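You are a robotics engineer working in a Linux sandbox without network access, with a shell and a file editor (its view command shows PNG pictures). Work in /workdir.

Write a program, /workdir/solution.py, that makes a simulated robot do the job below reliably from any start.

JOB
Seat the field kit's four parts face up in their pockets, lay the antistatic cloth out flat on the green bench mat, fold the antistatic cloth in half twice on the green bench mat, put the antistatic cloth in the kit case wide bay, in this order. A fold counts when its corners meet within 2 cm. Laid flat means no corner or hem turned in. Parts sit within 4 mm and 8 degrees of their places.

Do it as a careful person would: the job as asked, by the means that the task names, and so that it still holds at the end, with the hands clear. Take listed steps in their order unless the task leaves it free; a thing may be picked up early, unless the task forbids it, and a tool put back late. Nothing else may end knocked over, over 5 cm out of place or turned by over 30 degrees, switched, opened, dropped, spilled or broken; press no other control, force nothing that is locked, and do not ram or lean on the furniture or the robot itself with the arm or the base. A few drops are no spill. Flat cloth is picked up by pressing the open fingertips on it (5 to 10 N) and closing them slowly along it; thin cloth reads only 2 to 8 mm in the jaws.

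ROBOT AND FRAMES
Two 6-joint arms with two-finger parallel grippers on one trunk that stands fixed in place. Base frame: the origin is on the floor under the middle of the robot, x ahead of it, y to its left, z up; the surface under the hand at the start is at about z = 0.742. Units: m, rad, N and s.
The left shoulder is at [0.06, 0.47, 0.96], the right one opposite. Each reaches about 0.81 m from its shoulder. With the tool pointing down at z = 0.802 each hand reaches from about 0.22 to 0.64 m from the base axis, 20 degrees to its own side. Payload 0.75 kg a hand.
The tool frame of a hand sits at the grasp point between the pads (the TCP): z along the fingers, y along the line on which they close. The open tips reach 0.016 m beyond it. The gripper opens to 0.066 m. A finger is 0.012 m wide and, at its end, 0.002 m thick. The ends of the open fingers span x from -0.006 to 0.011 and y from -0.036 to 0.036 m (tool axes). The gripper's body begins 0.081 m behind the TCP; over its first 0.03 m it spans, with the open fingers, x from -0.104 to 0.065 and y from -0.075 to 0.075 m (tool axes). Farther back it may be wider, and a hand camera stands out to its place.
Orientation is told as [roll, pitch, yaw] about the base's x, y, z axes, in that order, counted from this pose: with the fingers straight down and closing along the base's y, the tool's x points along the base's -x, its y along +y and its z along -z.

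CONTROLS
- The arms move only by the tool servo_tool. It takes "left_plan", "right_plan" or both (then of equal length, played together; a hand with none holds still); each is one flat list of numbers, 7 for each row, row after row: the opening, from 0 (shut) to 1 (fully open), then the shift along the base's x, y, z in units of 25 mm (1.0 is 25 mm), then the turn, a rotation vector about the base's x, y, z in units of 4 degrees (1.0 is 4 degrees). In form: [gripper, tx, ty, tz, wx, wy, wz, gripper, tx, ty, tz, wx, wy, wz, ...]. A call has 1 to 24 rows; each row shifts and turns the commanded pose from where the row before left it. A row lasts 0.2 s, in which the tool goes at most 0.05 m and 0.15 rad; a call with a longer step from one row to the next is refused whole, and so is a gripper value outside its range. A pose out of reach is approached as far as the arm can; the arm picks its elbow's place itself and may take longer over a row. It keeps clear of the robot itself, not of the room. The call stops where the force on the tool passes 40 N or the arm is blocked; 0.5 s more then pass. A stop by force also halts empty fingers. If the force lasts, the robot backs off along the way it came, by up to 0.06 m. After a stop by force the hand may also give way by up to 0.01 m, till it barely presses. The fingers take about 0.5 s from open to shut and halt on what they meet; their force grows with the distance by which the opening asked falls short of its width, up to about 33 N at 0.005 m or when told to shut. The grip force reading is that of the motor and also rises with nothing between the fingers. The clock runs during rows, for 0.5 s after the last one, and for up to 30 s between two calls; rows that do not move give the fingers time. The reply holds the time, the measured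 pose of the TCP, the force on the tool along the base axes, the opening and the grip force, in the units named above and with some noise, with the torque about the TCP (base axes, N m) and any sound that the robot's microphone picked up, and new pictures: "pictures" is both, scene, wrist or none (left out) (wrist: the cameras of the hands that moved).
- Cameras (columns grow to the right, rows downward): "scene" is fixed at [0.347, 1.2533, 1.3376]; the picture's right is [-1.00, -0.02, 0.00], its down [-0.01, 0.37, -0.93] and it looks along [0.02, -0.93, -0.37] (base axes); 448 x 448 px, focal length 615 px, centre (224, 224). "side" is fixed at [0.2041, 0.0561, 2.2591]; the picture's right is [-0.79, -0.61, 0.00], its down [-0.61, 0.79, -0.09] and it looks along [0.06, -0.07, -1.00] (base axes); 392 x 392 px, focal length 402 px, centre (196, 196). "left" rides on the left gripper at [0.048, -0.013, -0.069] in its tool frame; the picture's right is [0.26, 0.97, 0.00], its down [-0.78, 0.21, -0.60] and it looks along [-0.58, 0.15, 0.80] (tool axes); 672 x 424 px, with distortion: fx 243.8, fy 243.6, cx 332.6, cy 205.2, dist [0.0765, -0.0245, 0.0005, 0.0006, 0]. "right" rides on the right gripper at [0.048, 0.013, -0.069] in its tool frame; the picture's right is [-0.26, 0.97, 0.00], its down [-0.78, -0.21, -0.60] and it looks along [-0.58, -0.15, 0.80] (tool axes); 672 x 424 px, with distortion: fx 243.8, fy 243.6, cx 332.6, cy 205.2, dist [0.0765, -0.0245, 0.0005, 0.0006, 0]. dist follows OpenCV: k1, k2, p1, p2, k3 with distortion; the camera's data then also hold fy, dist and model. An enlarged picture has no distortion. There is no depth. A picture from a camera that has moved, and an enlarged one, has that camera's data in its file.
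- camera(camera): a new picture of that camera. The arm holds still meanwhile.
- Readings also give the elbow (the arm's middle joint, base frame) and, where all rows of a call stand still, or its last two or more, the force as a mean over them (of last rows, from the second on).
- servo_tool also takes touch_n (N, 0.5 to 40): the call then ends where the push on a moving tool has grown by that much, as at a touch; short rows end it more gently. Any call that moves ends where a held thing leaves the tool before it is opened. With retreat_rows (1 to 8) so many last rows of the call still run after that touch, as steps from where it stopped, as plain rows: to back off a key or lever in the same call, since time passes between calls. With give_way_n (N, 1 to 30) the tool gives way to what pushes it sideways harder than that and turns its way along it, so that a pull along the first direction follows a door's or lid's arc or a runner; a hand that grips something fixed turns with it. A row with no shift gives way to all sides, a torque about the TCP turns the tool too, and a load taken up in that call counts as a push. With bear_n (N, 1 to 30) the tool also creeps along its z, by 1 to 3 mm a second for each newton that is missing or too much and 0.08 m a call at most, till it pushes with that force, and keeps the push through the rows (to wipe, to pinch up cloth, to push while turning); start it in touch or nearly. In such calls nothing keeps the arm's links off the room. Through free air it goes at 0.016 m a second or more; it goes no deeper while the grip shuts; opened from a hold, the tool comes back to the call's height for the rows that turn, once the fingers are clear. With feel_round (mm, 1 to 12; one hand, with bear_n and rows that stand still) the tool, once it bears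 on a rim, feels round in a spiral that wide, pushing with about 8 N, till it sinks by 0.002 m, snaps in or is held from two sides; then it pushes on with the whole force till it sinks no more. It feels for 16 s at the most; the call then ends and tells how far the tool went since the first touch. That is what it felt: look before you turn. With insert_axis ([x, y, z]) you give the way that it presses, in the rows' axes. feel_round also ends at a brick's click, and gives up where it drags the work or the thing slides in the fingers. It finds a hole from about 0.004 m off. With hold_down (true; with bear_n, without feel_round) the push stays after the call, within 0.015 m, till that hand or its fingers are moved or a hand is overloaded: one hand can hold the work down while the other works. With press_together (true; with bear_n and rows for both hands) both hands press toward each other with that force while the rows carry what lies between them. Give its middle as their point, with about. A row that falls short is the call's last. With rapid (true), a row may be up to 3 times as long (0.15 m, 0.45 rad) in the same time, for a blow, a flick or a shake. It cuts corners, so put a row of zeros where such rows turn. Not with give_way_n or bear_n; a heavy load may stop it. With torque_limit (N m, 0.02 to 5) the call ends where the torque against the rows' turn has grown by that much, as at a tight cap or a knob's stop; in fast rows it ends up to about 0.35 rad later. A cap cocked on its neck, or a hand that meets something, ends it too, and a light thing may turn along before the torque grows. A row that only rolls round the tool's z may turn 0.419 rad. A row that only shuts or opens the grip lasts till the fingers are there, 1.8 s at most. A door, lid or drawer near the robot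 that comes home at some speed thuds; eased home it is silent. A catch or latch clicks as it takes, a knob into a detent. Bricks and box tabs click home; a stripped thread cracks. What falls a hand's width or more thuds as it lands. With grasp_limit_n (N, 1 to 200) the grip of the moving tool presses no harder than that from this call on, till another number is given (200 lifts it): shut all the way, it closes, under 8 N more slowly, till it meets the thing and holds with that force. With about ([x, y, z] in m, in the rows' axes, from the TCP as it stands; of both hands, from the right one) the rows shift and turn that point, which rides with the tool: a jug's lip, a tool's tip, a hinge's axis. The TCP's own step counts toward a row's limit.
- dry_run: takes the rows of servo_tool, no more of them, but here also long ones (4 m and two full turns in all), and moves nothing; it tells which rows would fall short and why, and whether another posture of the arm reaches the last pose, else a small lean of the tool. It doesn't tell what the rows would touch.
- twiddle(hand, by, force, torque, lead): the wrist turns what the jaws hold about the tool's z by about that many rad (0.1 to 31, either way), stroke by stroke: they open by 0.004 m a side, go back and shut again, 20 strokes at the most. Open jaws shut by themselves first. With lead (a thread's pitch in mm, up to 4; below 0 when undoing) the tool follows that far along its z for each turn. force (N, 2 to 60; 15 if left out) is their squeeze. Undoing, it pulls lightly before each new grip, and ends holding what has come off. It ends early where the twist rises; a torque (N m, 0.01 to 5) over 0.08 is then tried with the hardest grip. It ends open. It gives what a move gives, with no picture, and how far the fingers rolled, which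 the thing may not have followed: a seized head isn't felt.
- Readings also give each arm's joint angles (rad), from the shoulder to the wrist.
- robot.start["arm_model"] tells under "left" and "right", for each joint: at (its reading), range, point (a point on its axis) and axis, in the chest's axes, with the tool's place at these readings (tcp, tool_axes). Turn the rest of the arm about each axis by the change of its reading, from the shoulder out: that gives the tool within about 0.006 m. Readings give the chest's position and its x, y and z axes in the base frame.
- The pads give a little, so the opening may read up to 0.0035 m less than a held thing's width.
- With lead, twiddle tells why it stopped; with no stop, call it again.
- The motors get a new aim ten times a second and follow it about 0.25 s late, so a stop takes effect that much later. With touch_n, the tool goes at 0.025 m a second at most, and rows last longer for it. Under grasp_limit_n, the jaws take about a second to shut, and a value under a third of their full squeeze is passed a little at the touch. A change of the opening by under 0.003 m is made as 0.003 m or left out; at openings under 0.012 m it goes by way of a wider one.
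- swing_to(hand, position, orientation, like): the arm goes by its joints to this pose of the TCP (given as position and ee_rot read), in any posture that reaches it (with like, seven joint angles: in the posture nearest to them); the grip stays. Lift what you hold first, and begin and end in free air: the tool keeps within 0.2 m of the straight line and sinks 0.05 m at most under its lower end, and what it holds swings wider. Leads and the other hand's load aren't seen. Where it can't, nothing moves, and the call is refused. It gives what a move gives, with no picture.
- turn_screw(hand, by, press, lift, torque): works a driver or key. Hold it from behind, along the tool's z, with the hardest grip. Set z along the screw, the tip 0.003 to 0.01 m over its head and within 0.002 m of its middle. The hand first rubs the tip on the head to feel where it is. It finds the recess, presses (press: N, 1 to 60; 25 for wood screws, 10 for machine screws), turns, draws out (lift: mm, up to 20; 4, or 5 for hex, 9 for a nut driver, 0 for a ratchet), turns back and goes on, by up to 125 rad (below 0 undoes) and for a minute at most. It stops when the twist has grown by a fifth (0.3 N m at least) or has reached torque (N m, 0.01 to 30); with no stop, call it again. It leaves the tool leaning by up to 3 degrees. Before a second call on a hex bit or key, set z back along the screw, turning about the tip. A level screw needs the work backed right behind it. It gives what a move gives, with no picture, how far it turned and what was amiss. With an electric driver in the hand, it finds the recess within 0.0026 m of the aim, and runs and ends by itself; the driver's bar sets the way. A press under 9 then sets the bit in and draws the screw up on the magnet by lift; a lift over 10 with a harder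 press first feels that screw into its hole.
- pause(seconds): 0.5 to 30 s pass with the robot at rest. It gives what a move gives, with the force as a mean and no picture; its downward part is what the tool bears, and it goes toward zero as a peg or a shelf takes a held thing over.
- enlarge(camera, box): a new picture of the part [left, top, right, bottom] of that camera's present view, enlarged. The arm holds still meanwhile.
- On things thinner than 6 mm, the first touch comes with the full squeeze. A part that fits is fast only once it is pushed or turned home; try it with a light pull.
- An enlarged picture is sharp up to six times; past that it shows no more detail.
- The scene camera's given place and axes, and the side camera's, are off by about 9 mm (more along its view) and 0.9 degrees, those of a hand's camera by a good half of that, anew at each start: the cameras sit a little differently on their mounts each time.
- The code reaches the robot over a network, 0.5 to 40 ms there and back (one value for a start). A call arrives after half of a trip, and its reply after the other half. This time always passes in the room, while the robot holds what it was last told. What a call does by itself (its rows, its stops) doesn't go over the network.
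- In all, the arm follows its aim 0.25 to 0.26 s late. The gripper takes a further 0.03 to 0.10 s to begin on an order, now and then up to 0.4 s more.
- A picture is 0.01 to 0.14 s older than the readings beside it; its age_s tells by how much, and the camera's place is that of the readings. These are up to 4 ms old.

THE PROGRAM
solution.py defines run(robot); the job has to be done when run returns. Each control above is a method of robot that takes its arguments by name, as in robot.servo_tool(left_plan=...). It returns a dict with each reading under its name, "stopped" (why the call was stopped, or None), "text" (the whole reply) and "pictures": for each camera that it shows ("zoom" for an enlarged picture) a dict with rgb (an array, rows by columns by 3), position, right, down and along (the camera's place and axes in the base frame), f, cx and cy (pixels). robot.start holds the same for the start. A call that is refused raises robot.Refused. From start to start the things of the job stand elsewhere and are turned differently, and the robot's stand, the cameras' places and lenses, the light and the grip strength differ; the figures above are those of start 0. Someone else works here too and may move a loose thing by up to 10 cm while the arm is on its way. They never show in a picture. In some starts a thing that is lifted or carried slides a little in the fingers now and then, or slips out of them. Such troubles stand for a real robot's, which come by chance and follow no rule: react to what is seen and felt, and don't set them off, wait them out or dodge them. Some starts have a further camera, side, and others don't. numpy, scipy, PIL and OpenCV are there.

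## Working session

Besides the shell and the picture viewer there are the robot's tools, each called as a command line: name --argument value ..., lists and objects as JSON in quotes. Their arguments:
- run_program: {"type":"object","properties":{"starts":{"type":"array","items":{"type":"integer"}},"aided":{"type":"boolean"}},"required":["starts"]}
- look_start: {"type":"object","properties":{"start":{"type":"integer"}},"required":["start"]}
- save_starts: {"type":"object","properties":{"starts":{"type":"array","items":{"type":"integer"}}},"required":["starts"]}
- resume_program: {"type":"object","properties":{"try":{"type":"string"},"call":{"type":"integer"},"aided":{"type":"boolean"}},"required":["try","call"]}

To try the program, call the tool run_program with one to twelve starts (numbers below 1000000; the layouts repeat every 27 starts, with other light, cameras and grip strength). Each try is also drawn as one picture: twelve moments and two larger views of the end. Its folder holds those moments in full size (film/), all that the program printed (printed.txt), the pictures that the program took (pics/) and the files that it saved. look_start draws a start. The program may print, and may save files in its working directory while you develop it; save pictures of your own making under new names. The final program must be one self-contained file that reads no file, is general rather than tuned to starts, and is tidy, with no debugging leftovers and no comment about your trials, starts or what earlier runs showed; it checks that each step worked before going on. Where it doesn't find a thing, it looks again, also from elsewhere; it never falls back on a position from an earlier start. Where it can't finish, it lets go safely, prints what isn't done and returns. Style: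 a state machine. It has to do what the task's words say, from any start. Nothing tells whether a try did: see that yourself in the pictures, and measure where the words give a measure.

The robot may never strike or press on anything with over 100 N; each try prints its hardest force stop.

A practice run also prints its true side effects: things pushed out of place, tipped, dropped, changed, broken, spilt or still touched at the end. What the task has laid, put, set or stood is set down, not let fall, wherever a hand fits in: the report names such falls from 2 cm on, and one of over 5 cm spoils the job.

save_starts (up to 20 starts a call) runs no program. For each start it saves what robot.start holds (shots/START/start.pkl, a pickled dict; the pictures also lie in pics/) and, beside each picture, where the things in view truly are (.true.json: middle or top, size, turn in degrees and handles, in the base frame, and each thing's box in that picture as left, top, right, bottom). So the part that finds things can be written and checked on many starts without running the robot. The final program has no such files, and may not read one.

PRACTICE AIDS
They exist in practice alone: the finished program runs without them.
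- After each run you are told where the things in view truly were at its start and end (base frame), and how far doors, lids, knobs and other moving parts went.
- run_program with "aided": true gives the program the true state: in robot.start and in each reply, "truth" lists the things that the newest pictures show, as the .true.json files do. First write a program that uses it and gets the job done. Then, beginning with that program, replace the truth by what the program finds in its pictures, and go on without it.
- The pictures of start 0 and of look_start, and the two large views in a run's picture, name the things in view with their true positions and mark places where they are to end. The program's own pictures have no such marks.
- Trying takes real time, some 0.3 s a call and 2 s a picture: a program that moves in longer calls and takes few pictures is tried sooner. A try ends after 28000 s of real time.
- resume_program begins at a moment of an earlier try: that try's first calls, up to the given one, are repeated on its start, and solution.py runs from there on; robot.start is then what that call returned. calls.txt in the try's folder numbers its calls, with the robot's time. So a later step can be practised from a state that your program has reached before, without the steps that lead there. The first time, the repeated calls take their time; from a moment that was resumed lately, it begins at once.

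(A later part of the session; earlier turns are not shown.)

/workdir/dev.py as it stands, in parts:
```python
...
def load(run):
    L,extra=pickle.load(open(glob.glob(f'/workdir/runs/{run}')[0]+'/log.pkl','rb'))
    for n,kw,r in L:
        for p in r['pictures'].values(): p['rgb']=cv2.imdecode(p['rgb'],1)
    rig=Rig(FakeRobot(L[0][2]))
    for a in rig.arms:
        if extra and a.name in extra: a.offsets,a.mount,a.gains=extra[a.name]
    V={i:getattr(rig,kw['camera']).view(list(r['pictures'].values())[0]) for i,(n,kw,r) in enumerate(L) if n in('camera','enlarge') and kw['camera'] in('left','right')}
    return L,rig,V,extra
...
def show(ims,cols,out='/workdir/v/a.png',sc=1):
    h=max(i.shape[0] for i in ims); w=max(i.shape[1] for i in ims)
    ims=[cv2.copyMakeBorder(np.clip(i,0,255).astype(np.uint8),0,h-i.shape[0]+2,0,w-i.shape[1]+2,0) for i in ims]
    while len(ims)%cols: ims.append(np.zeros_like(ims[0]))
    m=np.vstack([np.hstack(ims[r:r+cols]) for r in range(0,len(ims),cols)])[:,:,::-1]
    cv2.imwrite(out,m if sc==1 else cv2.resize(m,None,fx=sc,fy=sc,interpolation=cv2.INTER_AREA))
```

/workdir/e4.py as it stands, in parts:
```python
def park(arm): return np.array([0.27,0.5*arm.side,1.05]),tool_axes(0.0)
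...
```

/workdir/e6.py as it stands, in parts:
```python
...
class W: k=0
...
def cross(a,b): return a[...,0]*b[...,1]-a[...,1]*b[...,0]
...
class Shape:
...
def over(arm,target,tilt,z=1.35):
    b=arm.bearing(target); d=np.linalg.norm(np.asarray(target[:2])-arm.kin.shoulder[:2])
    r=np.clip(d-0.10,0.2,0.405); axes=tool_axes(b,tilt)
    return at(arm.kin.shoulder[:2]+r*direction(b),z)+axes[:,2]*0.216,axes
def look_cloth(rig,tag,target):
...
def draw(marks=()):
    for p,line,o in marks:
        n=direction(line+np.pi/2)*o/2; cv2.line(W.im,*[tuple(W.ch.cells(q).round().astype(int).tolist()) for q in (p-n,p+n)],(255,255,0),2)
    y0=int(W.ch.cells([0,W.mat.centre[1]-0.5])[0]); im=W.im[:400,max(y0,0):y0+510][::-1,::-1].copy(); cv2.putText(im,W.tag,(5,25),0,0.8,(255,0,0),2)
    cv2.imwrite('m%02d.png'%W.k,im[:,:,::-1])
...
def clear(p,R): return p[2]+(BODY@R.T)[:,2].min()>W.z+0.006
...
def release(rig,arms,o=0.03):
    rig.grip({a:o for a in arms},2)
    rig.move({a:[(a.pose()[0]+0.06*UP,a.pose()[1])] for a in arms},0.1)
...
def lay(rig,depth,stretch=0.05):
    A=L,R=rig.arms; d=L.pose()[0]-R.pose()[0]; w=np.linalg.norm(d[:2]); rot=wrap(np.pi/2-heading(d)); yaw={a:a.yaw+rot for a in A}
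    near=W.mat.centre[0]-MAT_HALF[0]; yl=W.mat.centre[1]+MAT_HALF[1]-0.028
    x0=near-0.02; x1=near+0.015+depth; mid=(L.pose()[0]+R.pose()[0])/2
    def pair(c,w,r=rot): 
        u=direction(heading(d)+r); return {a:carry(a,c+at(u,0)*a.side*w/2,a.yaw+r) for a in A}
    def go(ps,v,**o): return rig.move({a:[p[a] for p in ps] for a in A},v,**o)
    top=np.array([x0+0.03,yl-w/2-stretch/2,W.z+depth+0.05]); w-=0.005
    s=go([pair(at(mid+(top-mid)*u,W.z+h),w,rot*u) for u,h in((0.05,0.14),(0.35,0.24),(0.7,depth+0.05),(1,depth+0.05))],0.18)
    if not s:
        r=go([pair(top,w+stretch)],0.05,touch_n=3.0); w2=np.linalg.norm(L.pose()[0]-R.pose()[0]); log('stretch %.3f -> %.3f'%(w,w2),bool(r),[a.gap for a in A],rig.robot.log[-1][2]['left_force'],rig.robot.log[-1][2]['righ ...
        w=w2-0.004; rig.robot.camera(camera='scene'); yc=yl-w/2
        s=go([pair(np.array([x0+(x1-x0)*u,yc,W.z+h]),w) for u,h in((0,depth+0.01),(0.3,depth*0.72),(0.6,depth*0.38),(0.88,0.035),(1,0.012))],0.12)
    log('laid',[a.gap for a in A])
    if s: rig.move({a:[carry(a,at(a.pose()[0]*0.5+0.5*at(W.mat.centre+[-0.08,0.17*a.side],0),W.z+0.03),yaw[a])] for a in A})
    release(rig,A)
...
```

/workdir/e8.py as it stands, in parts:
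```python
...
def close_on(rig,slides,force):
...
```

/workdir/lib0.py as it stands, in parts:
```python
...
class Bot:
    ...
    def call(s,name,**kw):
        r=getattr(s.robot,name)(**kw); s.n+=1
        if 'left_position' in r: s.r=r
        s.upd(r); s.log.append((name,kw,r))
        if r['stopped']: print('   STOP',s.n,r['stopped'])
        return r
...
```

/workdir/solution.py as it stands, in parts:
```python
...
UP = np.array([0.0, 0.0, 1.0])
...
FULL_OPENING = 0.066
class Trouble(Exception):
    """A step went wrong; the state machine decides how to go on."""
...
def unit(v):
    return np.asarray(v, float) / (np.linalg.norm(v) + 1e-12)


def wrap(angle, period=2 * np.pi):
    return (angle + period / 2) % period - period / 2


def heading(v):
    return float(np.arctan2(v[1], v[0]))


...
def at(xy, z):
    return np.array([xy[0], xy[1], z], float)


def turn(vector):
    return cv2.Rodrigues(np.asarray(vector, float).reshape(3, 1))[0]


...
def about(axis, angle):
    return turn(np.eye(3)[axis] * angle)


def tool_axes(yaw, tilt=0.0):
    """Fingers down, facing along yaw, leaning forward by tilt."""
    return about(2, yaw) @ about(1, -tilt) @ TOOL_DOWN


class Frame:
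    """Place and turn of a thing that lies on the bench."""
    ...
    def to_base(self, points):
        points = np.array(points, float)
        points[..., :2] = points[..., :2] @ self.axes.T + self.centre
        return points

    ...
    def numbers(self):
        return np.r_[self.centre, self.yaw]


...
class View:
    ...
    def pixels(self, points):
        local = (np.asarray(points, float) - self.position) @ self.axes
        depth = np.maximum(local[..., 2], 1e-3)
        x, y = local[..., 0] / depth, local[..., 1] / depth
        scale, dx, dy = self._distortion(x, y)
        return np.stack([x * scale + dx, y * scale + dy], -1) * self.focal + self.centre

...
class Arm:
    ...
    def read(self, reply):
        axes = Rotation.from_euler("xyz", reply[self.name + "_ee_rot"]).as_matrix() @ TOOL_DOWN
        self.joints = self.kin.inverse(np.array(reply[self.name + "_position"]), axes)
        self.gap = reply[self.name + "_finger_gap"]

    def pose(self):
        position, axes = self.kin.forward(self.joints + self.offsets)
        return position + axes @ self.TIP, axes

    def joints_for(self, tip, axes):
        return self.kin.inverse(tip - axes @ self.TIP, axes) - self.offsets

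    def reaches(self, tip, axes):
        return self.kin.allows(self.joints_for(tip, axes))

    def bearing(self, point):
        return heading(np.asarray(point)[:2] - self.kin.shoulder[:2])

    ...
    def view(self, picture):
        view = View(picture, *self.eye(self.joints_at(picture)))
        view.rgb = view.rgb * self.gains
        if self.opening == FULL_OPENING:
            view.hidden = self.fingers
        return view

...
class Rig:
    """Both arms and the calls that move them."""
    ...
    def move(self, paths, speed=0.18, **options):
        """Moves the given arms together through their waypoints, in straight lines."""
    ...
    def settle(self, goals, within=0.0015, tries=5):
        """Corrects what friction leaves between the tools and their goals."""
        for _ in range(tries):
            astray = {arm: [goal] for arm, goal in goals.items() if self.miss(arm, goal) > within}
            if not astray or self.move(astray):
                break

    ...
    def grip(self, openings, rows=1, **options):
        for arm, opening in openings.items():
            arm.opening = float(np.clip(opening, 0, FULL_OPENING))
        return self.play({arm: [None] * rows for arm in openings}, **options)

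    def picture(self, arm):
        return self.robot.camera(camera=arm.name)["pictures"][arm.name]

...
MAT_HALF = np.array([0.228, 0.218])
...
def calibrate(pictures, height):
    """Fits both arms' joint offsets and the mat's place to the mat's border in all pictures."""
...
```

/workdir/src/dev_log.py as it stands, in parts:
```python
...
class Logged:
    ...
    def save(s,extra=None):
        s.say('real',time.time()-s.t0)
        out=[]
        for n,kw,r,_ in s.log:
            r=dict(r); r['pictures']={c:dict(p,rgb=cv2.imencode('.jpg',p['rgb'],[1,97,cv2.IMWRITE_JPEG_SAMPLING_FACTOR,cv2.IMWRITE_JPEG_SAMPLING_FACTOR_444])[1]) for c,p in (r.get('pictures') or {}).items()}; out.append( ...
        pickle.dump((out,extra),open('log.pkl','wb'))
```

View /workdir/v/a.png

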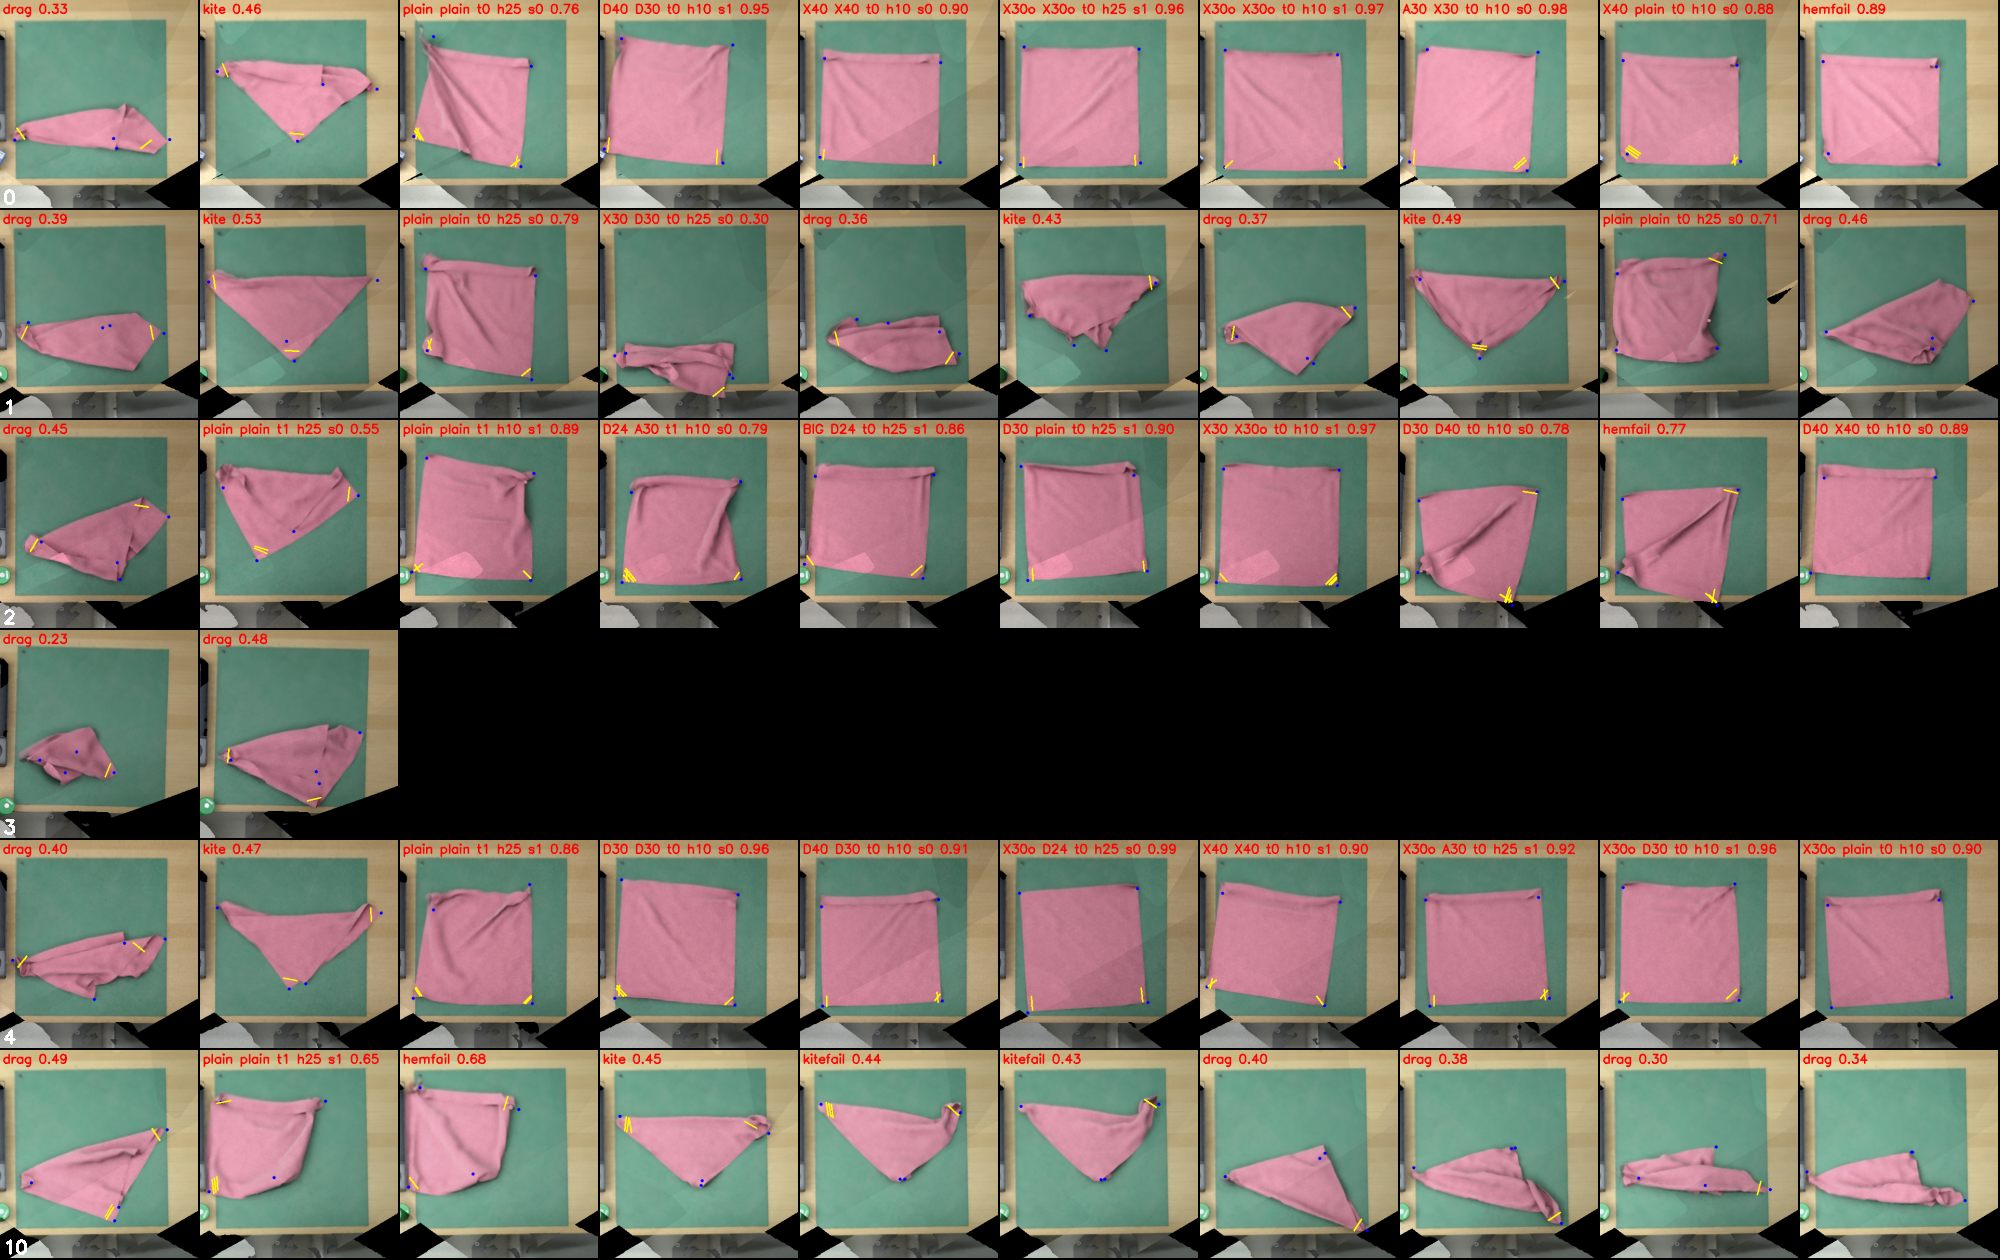

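```bash
cd /workdir; cat > t.py <<'E'
from dev import *
import re
ims=[]
for s in (0,2,4):
    L,rig,V,extra=load('011_start%d'%s)
    for l in open('runs/011_start%d/log.txt'%s):
        w=l.split()
        if w[2]=='P' and w[4] in('X30o','A30','X30'):
            c=int(w[0]); n=w[3]
            if 'pictures' in L[c][2] and n in L[c][2]['pictures']:
                im=L[c][2]['pictures'][n]['rgb'][110:270,250:420].copy(); im=cv2.resize(im,None,fx=1.4,fy=1.4); cv2.putText(im,'%d %s %s %s'%(s,n[0],w[4],w[8]),(3,15),0,0.5,(255,255,0),1); ims.append(im)
show(ims,7)
L,rig,V,extra=load('011_start10')
for i in (70,71,72,73,74,163,164,165,166): r=L[i][2]; print(i,r.get('left_position'),r.get('left_ee_rot'),r.get('left_force'),r.get('left_joint angles'))
L,rig,V,extra=load('011_start1')
for i,(n,kw,r) in enumerate(L):
    if r.get('stopped') and '40 N' in r['stopped']: print(i,r.get('left_position'),r.get('left_force'),r.get('left_joint angles')[:6],kw.get('bear_n'))
E
python t.py | cut -c1-170 | head -18
```

```text
70 [0.318, -0.1392, 0.7666] [-0.002, -0.77, -2.006] [2.6, -3.2, 5.6] [0.99, 1.171, 0.0, 0.78, 0.84, 0.92, -1.454]
71 [0.3198, -0.1442, 0.7664] [0.0, -0.773, -2.002] [-8.6, 17.5, 14.3] [0.993, 1.196, 0.0, 0.731, 0.831, 0.929, -1.431]
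72 [0.3223, -0.1457, 0.7671] [0.005, -0.782, -2.007] [-3.3, 6.1, 2.5] [0.99, 1.208, 0.0, 0.709, 0.833, 0.937, -1.431]
73 [0.3221, -0.1548, 0.7796] [0.047, -0.796, -2.04] [5.9, -8.2, -0.4] [0.998, 1.208, 0.0, 0.672, 0.827, 0.934, -1.422]
74 [0.325, -0.1617, 0.7957] [0.08, -0.813, -2.065] [0.5, -0.6, 0.3] [0.998, 1.204, 0.0, 0.635, 0.826, 0.942, -1.414]
163 [0.572, 0.1017, 0.7641] [0.019, -0.473, -1.626] [-16.1, 8.3, 3.5] [0.496, 1.138, 0.0, 0.738, 0.475, 1.084, -1.314]
164 [0.5762, 0.0997, 0.7634] [0.019, -0.48, -1.62] [-20.1, 12.5, 13.5] [0.494, 1.162, 0.0, 0.693, 0.476, 1.098, -1.302]
165 [0.5797, 0.0926, 0.7707] [0.036, -0.485, -1.632] [-14.3, 6.8, 1.6] [0.501, 1.178, 0.0, 0.637, 0.469, 1.117, -1.286]
166 [0.5877, 0.0863, 0.7886] [0.073, -0.503, -1.646] [4.7, -1.8, 1.2] [0.504, 1.173, 0.0, 0.593, 0.466, 1.126, -1.274]
123 [0.3398, 0.08, 1.0606] [4.8, -6.7, 6.0] [0.942, 0.421, 0.0, 0.981, 0.016, 1.703] None
230 [0.3789, -0.0763, 0.7641] [-11.4, 22.8, 3.6] [1.084, 1.204, 0.0, 0.545, -0.143, 1.216] 10
231 [0.3816, -0.0788, 0.766] [11.2, -20.6, -3.1] [1.082, 1.206, 0.0, 0.538, -0.143, 1.206] 10
232 [0.3868, -0.0885, 0.7939] [3.7, -6.2, 1.8] [1.084, 1.194, 0.0, 0.473, -0.143, 1.237] 10
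233 [0.3897, -0.0937, 0.8032] [-2.1, 1.6, 2.6] [1.084, 1.19, 0.0, 0.456, -0.145, 1.23] 10
234 [0.3935, -0.1, 0.8199] [5.2, -10.9, 1.1] [1.084, 1.183, 0.0, 0.421, -0.145, 1.234] 10
235 [0.3955, -0.1042, 0.8305] [9.0, -18.1, -1.7] [1.084, 1.178, 0.0, 0.4, -0.147, 1.236] 10
236 [0.4001, -0.1134, 0.874] [-9.4, 18.5, 1.4] [1.084, 1.15, 0.0, 0.33, -0.145, 1.262] 10
247 [0.3818, -0.0849, 0.7664] [-12.3, 22.9, 3.0] [1.101, 1.206, 0.0, 0.545, -0.194, 1.175] 10
```

View /workdir/v/a.png

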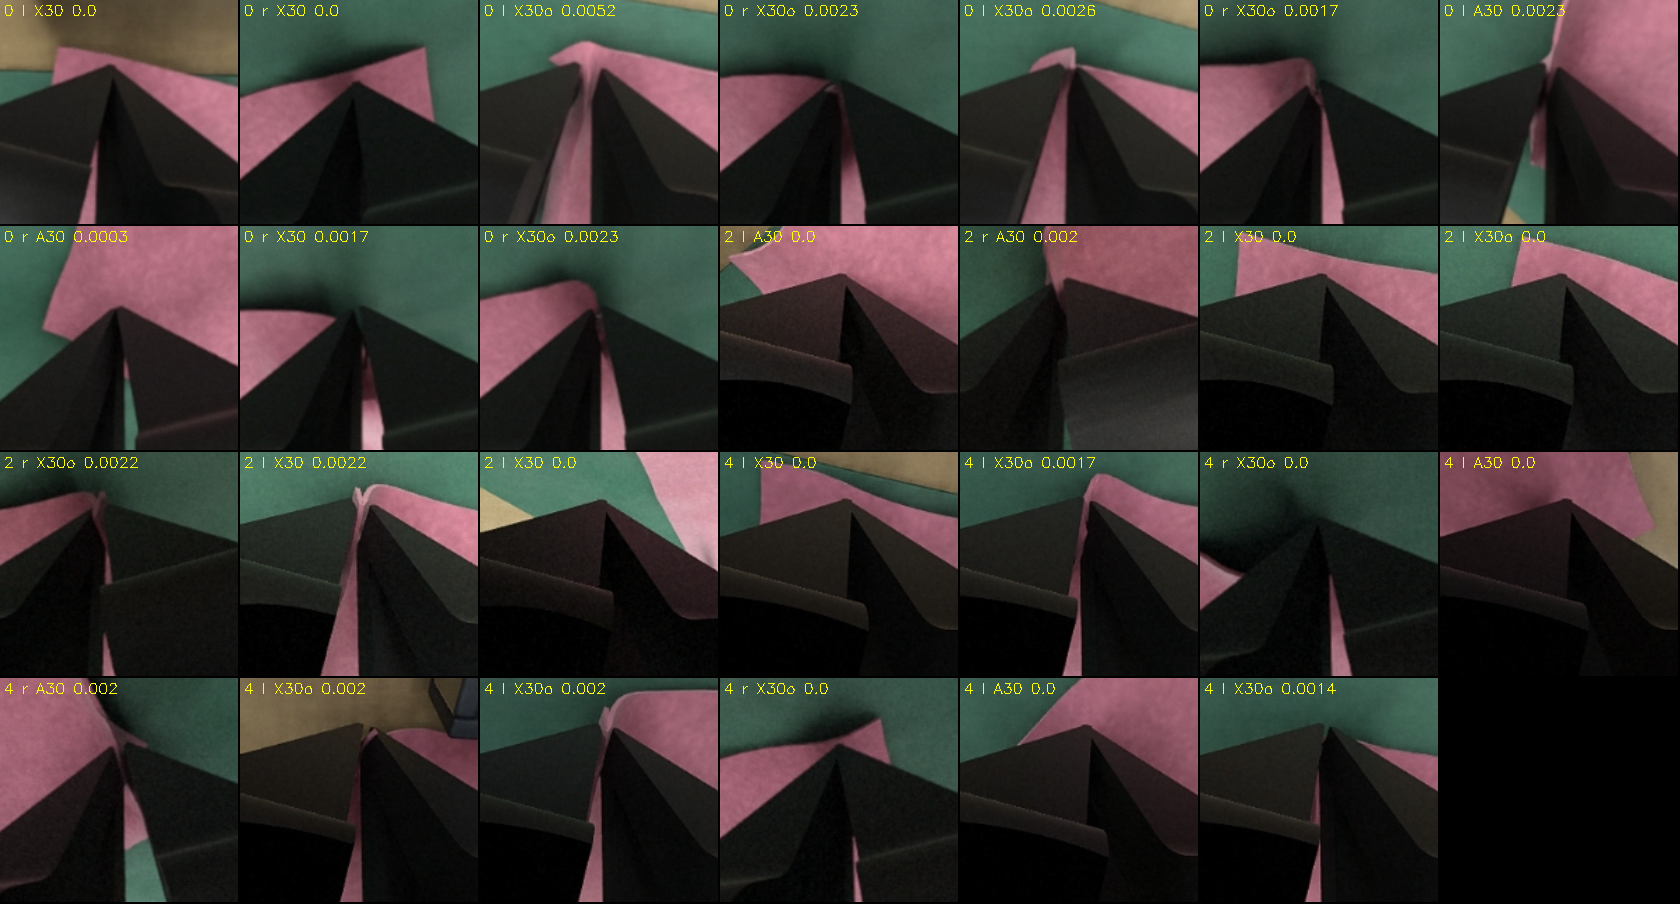

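```bash
cd /workdir
cat > mkres.py <<'E'
from dev import *
import base64,zlib
D={}
for name in sys.argv[1:]:
    L,rig,V,extra=load(name)
    pics={rig.right:[],rig.left:[]}
    for n,kw,r in L:
        if n=='camera' and kw['camera'] in('left','right'):
            a=getattr(rig,kw['camera'])
            if len(pics[a])<6: pics[a].append(r['pictures'][a.name])
    for a in rig.arms: a.offsets=np.zeros(6); a.mount=a.told_mount
    mat,z,e=calibrate(pics,0.742)
    st={k:v for k,v in L[0][2].items() if k not in('text','truth')}; st['pictures']={c:{k:(v.tolist() if hasattr(v,'tolist') else v) for k,v in p.items() if k!='rgb'} for c,p in st['pictures'].items()}
    D[st['pictures']['left']['cx'],st['pictures']['left']['f']]=(int(name.split('start')[1]),st,mat.numbers().tolist(),float(z),{a.name:(a.offsets.tolist(),[m.tolist() for m in a.mount],a.gains.tolist(),np.packbits(a.fingers).tobytes(),a.fingers.shape) for a in rig.arms})
    print(name,mat.numbers(),z,e)
open('res.py','w').write('''
def resumed(robot):
    import base64,zlib
    p=robot.camera(camera='left')['pictures']['left']
    W.start,st,m,z,A=pickle.loads(zlib.decompress(base64.b64decode(%r)))[p['cx'],p['f']]
    robot.start=st; rig=Rig(robot); W.mat=Frame(*m); W.z=z
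    r=robot.pause(seconds=0.5)
    for a in rig.arms:
        o,mt,g,f,sh=A[a.name]; a.offsets=np.array(o); a.mount=tuple(np.array(x) for x in mt); a.gains=np.array(g,np.float32); a.fingers=np.unpackbits(np.frombuffer(f,np.uint8))[:sh[0]*sh[1]].reshape(sh)>0
        a.read(r); a.opening=FULL_OPENING if a.gap>0.06 else (0 if a.gap<0.01 else a.gap)
    return rig
'''%base64.b64encode(zlib.compress(pickle.dumps(D))))
E
python mkres.py 011_start0 011_start2 011_start4; grep -hE "\] 0\.9[5-9] " runs/011_start{0,2,4}/log.txt | cut -c1-170
cat > e9.py <<'E'
class Pinch:
    def __init__(s,point,closing,opening,rise=0.0,name='',facing=None,lean=0.0):
        s.point,s.closing,s.opening,s.rise,s.name,s.facing,s.lean=point,unit(closing),opening,rise,name,facing,lean
def can_press(arm,tip,R):
    return all(arm.reaches(tip+R[:,2]*d,R) for d in (0.02,-0.05)) and arm.joints_for(tip,R)[2]>0.62
def pinch_pose(arm,p,most=0.7):
    b=arm.bearing(p.point); pref=b if p.facing is None else p.facing
    yaw=pref+wrap(heading(p.closing)+np.pi/2-pref,np.pi); yaw=b+wrap(yaw-b); tip=at(p.point,W.z); toward=wrap(b-yaw,np.pi); sg=np.sign(np.cos(yaw-b))
    for cost,dev,tilt in sorted((t+2*d,d,t) for d in np.arange(0,min(most,abs(toward))+0.01,0.1) for t in np.arange(p.lean,0.76,0.05)):
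        y=yaw+dev*np.sign(toward); R=tool_axes(y,sg*tilt)
        if can_press(arm,tip,R) and clear(tip,R): return y,turn(np.cross(at(p.closing,0),UP)*p.rise/p.opening)@R
    return None
def pinch(rig,options,force=10,least=0.0012):
    todo={a:list(o) for a,o in options.items()}; held={}; first=True; marks=[]
    while todo:
        jobs={a:o.pop(0) for a,o in todo.items()}; faces={a:pinch_pose(a,j) for a,j in jobs.items()}
        if None in faces.values(): log('no pose'); break
        goal={a:(at(j.point,W.z+0.005+j.rise),faces[a][1]) for a,j in jobs.items()}; slides={}
        for a,j in jobs.items():
            a.opening=j.opening; a.yaw=faces[a][0]; marks.append((j.point,a.yaw,j.opening)); y=goal[a][1][:,1]*[1,1,0]
            other=[o[0].point for b,o in options.items() if b is not a]
            slides[a]=y*np.clip(1.5*(y[:2]@unit(other[0]-j.point)),-1,1) if other else y*0
        if first: rig.move({a:[(g[0]+0.09*UP,g[1]),(g[0]+0.03*UP,g[1])] for a,g in goal.items()},0.22)
        else: rig.move({a:[(g[0]+0.02*UP,g[1])] for a,g in goal.items()},0.1)
        first=False
        rig.settle({a:(g[0]+0.02*UP,g[1]) for a,g in goal.items()},0.002,2)
        rig.move({a:[g] for a,g in goal.items()},0.06); rig.settle(goal,0.0015,2)
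        close_on(rig,slides,force); g1={a:a.gap for a in jobs}
        rig.move({a:[(a.pose()[0]+0.02*UP,goal[a][1])] for a in jobs},0.05,pictures='wrist')
        for a,j in jobs.items():
            ok=a.gap>least; log('P',a.name,j.name,'tilt %.2f'%np.arccos(-goal[a][1][2,2]),g1[a],a.gap,'OK' if ok else 'fail')
            if ok: held[a]=j; del todo[a]
        if any(not o for o in todo.values()): break
    draw(marks)
    if todo: release(rig,list(options)); return None
    return held
def quad(sh):
    box=cv2.boxPoints(cv2.minAreaRect(sh.c.astype(np.float32))).astype(float); m=box.mean(0)
    box=box[np.argsort([wrap(heading(p-m)-np.pi/2+np.pi)  for p in box])]
    lines=[]
    for a,b in zip(box,np.roll(box,-1,0)):
        u=unit(b-a); s=(sh.c-a)@u/np.linalg.norm(b-a); d=cross(u,sh.c-a); p=sh.c[(s>0.1)&(s<0.9)&(d<0.05)]; c=p.mean(0); lines.append((c,np.linalg.svd(p-c)[2][0]))
    out=[]
    for (m1,d1),(m2,d2) in zip(np.roll(lines,1,0),lines): out.append(m1+d1*cross(m2-m1,d2)/cross(d1,d2))
    out=np.array(out); o=lambda v: out[np.argmax((out-m)@v)]
    return o([-1,1]),o([-1,-1]),o([1,-1]),o([1,1])
def shift_pose(a,base,p):
    tip,R=base; b=a.bearing(p)
    for t in np.arange(0,1.2,0.04):
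        Q=turn(np.array([np.sin(b),-np.cos(b),0])*t)@R
        if a.reaches(p,Q): return p,Q
    raise Trouble('reach')
def hang_fold(rig,held,end,way,half=0.1725,pitch=0.0):
    A=list(held); base={a:a.pose() for a in A}; mid=np.mean([held[a].point for a in A],0); off={a:held[a].point-mid for a in A}
    d=off[A[0]]; rot=wrap(heading(way)+np.pi/2-heading(d),np.pi); Rz=about(2,rot)
    def pair(c,h,k=1,pt=0): 
        Q=about(2,rot*k); P=turn(np.cross(UP,at(way,0))*pt)
        return {a:shift_pose(a,(None,P@Q@base[a][1]),at(c,W.z+h)+Q@at(off[a],0)) for a in A}
    def go(ps,v,**o): return rig.move({a:[p[a] for p in ps] for a in A},v,**o)
    start=end-way*(half+0.045)
    s=go([pair(mid,half*0.5,0),pair(mid,half+0.025,0),pair(start,half+0.02)],0.1); rig.grip({a:0 for a in A},3,pictures='both'); log('hung',[a.gap for a in A])
    s=go([pair(start+(end-start)*u,h,1,pitch*u) for u,h in((0.3,half*0.75),(0.6,half*0.42),(0.88,0.035),(1,0.014))],0.08)
    rig.grip({a:0.024 for a in A},2,pictures='wrist')
    rig.move({a:[(a.pose()[0]+0.06*UP+at(way,0)*0.01,a.pose()[1])] for a in A},0.1)
def zoom(rig,a,p,size):
    v=a.view(rig.picture(a)); px=v.pixels(at(p,W.z)); r=size/2*243/np.linalg.norm(at(p,W.z)-v.position)
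    rig.robot.enlarge(camera=a.name,box=[int(max(px[0]-r*1.58,0)),int(max(px[1]-r,0)),int(min(px[0]+r*1.58,671)),int(min(px[1]+r,423))])
E
cat > e9m.py <<'E'
def run(robot):
    global log
    robot=Logged(robot); log=robot.say; rig=resumed(robot); L,R=rig.arms
    try:
        near=W.mat.centre[0]-MAT_HALF[0]; left=W.mat.centre[1]+MAT_HALF[1]
        sh=look_cloth(rig,'flat',W.mat.centre+[-0.05,0]); nl,nr,fr,fl=quad(sh); log('quad',nl,nr,fr,fl)
        ml,mr=(nl+fl)/2,(nr+fr)/2; u=unit(ml-mr); v=np.array([u[1],-u[0]])
        if W.start!=0: opt={L:[Pinch(ml-i*u,v,o,0,'ridge') for i,o in((0.014,0.034),(0.018,0.04),(0.024,0.05))],R:[Pinch(mr+i*u,v,o,0,'ridge') for i,o in((0.014,0.034),(0.018,0.04),(0.024,0.05))]}
        else: opt={L:[Pinch(ml-i*u,-u,o,0.0015,'scoop') for i,o in((0.011,0.03),(0.013,0.034),(0.016,0.04))],R:[Pinch(mr+i*u,u,o,0.0015,'scoop') for i,o in((0.011,0.03),(0.013,0.034),(0.016,0.04))]}
        held=pinch(rig,opt)
        hang_fold(rig,held,np.array([near+0.03,left-0.19]),np.array([-1.0,0]),pitch=0.5)
        sh=look_cloth(rig,'fold1',W.mat.centre+[-0.1,0]); nl,nr,fr,fl=quad(sh); log('quad',nl,nr,fr,fl); zoom(rig,R,fr,0.2)
        mn,mf=(nl+nr)/2,(fl+fr)/2; u=unit(mf-mn); v=np.array([u[1],-u[0]])
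        opt={L:[Pinch(mn+i*u,u,o,0.003,'scoopfold') for i,o in((0.012,0.036),(0.016,0.044))]}
        if W.start==4: opt[R]=[Pinch(mf-i*u,v,o,0,'ridge2',0.0) for i,o in((0.02,0.04),(0.024,0.05))]
        else: opt[R]=[Pinch(mf-i*u,-u,o,0.003,'scoop2',None,0.3) for i,o in((0.016,0.044),(0.02,0.052))]
        held=pinch(rig,opt)
        hang_fold(rig,held,np.array([near+0.19,min(left-0.03,0.03)]),np.array([0,1.0]))
        sh=look_cloth(rig,'fold2',W.mat.centre+[-0.05,0.03]); nl,nr,fr,fl=quad(sh); log('quad',nl,nr,fr,fl); zoom(rig,R,sh.centre,0.25)
        rig.move({R:[park(R)]})
        m=(nl+fl)/2; u=unit((nr+fr)/2-m)
        held=pinch(rig,{L:[Pinch(m+i*u,u,o,0.005,'packet',0.0) for i,o in((0.014,0.044),(0.018,0.052))]})
        base=L.pose(); bay=W.mat.to_base([0.065,0.362]); p=base[0]
        P=lambda x,y,h: shift_pose(L,base,np.array([x,y,W.z+h]))
        if W.start==4:
            rig.move({L:[P(p[0],p[1]-0.03,0.1),P(p[0],p[1]-0.06,0.21)]},0.1); rig.grip({L:0},3,pictures='both')
            rig.move({L:[P(bay[0],bay[1]-0.13,0.2),P(bay[0],bay[1]-0.04,0.13),P(bay[0],bay[1]+0.04,0.06),P(bay[0],bay[1]+0.08,0.018)]},0.08)
        else:
            rig.move({L:[P(p[0]+0.03,p[1]+0.0,0.06),P(bay[0]-0.02,bay[1]-0.16,0.075),P(bay[0]+0.01,bay[1]-0.07,0.075)]},0.08); rig.grip({L:0},3,pictures='both')
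            rig.move({L:[P(bay[0]+0.005,bay[1]+0.04,0.05),P(bay[0],bay[1]+0.08,0.018)]},0.08)
        release(rig,[L]); rig.move({L:[over(L,bay,0.0,1.25)]}); rig.grip({L:FULL_OPENING},2); zoom(rig,L,bay,0.3); log(robot.truth['antistatic cloth']['own_corners'],robot.truth['antistatic cloth']['lies_open'])
    finally: robot.save({a.name:(a.offsets,a.mount,a.gains) for a in rig.arms})
E
cat src/[1-4]*.py src/dev_log.py e4.py e6.py e8.py e9.py res.py e9m.py > solution.py; python - <<'E'
import solution as s,numpy as np
t=np.linspace(0,1,50)[:,None]; P=np.array([[.3,.1],[.31,-.24],[.65,-.23],[.64,.11]])
c=np.vstack([a+(b-a)*t for a,b in zip(P,np.roll(P,-1,0))]); print(s.quad(s.Shape(c)))
E
```

```text
011_start0 [ 0.4941 -0.086   0.0051] 0.7433404728080347 0.1781097293488036
011_start2 [ 0.5024 -0.141  -0.0013] 0.744010389216866 0.22269135408329352
011_start4 [ 0.501  -0.0907 -0.0053] 0.743529711295378 0.17296520077959487
147 t198 D40 D30 t0 h10 s1 [[0.349, 0.165, 0.755], [0.309, -0.177, 0.743], [0.649, -0.206, 0.746], [0.667, 0.115, 0.778]] 0.95 0.778
194 t273 X30o X30o t0 h25 s1 [[0.305, 0.118, 0.744], [0.309, -0.228, 0.743], [0.637, -0.224, 0.743], [0.644, 0.108, 0.757]] 0.96 0.757
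215 t310 X30o X30o t0 h10 s1 [[0.634, 0.105, 0.756], [0.621, -0.219, 0.753], [0.297, -0.24, 0.748], [0.297, 0.106, 0.743]] 0.97 0.757
242 t357 A30 X30 t0 h10 s0 [[0.312, 0.149, 0.741], [0.287, -0.19, 0.743], [0.629, -0.221, 0.749], [0.636, 0.099, 0.761]] 0.98 0.761
243 t353 X30 X30o t0 h10 s1 [[0.311, 0.074, 0.745], [0.638, 0.054, 0.759], [0.634, -0.28, 0.757], [0.301, -0.275, 0.743]] 0.97 0.759
135 t183 D30 D30 t0 h10 s0 [[0.665, 0.111, 0.743], [0.621, -0.225, 0.757], [0.303, -0.216, 0.748], [0.323, 0.13, 0.746]] 0.96 0.757
199 t281 X30o D24 t0 h25 s0 [[0.626, 0.116, 0.743], [0.639, -0.224, 0.76], [0.311, -0.254, 0.746], [0.281, 0.092, 0.743]] 0.99 0.76
282 t417 X30o D30 t0 h10 s1 [[0.312, 0.117, 0.746], [0.316, -0.228, 0.743], [0.653, -0.216, 0.754], [0.642, 0.106, 0.76]] 0.96 0.76
(array([0.3, 0.1]), array([ 0.31, -0.24]), array([ 0.65, -0.23]), array([0.64, 0.11]))
```

resume_program --try "011_start4" --call 199 --aided true

```text
start 4: the program ran to its end; ended at 399 s after 85 calls; force stops 1, the hardest at 40 N; side effects: none; picture: runs/012_start4/film.png
truly, at the start (base frame, m): strap tester middle [0.316, 0.225, 0.757], turned 111.0 degrees; earthing block middle [0.443, 0.462, 0.759], turned -124.0 degrees; fuse pack middle [0.331, 0.481, 0.757], turned 179.0 degrees; cord reel middle [0.303, 0.305, 0.756], turned 123.0 degrees; antistatic cloth middle [0.511, -0.452, 0.757], its own corners [[0.38, -0.437, 0.741], [0.513, -0.388, 0.741], [0.569, -0.545, 0.741], [0.492, -0.563, 0.741]], 27% lying open; green bench mat top [0.5, -0.09, 0.742], turned -90.0 degrees; kit case wide bay top [0.565, 0.272, 0.744], turned -90.0 degrees; kit case middle [0.528, 0.272, 0.753], turned -180.0 degrees
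truly, at the end (base frame, m): strap tester middle [0.316, 0.225, 0.757], turned 111.0 degrees; earthing block middle [0.443, 0.462, 0.759], turned -124.0 degrees; fuse pack middle [0.331, 0.481, 0.757], turned 179.0 degrees; cord reel middle [0.303, 0.305, 0.756], turned 123.0 degrees; antistatic cloth middle [0.542, 0.255, 0.757], its own corners [[0.614, 0.213, 0.745], [0.613, 0.18, 0.757], [0.547, 0.124, 0.743], [0.554, 0.132, 0.749]], 31% lying open; green bench mat top [0.5, -0.09, 0.742], turned -90.0 degrees; kit case wide bay top [0.565, 0.272, 0.744], turned -90.0 degrees; kit case middle [0.529, 0.272, 0.753], turned -180.0 degrees; red tape gun middle [0.484, 0.595, 0.769], turned 8.0 degrees
```

resume_program --try "011_start0" --call 215 --aided true

```text
start 0: the program ran to its end; ended at 453 s after 92 calls; force stops 0; side effects: none; picture: runs/013_start0/film.png
truly, at the start (base frame, m): strap tester middle [0.325, 0.189, 0.757], turned -122.0 degrees; earthing block middle [0.408, 0.454, 0.759], turned 27.0 degrees; fuse pack middle [0.279, 0.435, 0.757], turned 113.0 degrees; cord reel middle [0.311, 0.295, 0.756], turned -133.0 degrees; antistatic cloth middle [0.436, -0.445, 0.758], its own corners [[0.333, -0.471, 0.741], [0.387, -0.389, 0.741], [0.523, -0.493, 0.741], [0.456, -0.532, 0.767]], 24% lying open; green bench mat top [0.5, -0.09, 0.742], turned -90.0 degrees; kit case wide bay top [0.565, 0.272, 0.744], turned -90.0 degrees; kit case middle [0.528, 0.272, 0.753], turned -180.0 degrees
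truly, at the end (base frame, m): strap tester middle [0.315, 0.194, 0.757], turned -125.0 degrees; earthing block middle [0.408, 0.454, 0.759], turned 27.0 degrees; fuse pack middle [0.279, 0.435, 0.757], turned 113.0 degrees; cord reel middle [0.311, 0.295, 0.756], turned -133.0 degrees; antistatic cloth middle [0.559, 0.249, 0.76], its own corners [[0.667, 0.188, 0.746], [0.63, 0.257, 0.757], [0.485, 0.116, 0.786], [0.612, 0.11, 0.743]], 32% lying open; green bench mat top [0.5, -0.09, 0.742], turned -90.0 degrees; kit case wide bay top [0.565, 0.272, 0.744], turned -90.0 degrees; kit case middle [0.529, 0.272, 0.753], turned 180.0 degrees; red tape gun middle [0.484, 0.595, 0.769], turned 8.0 degrees
```

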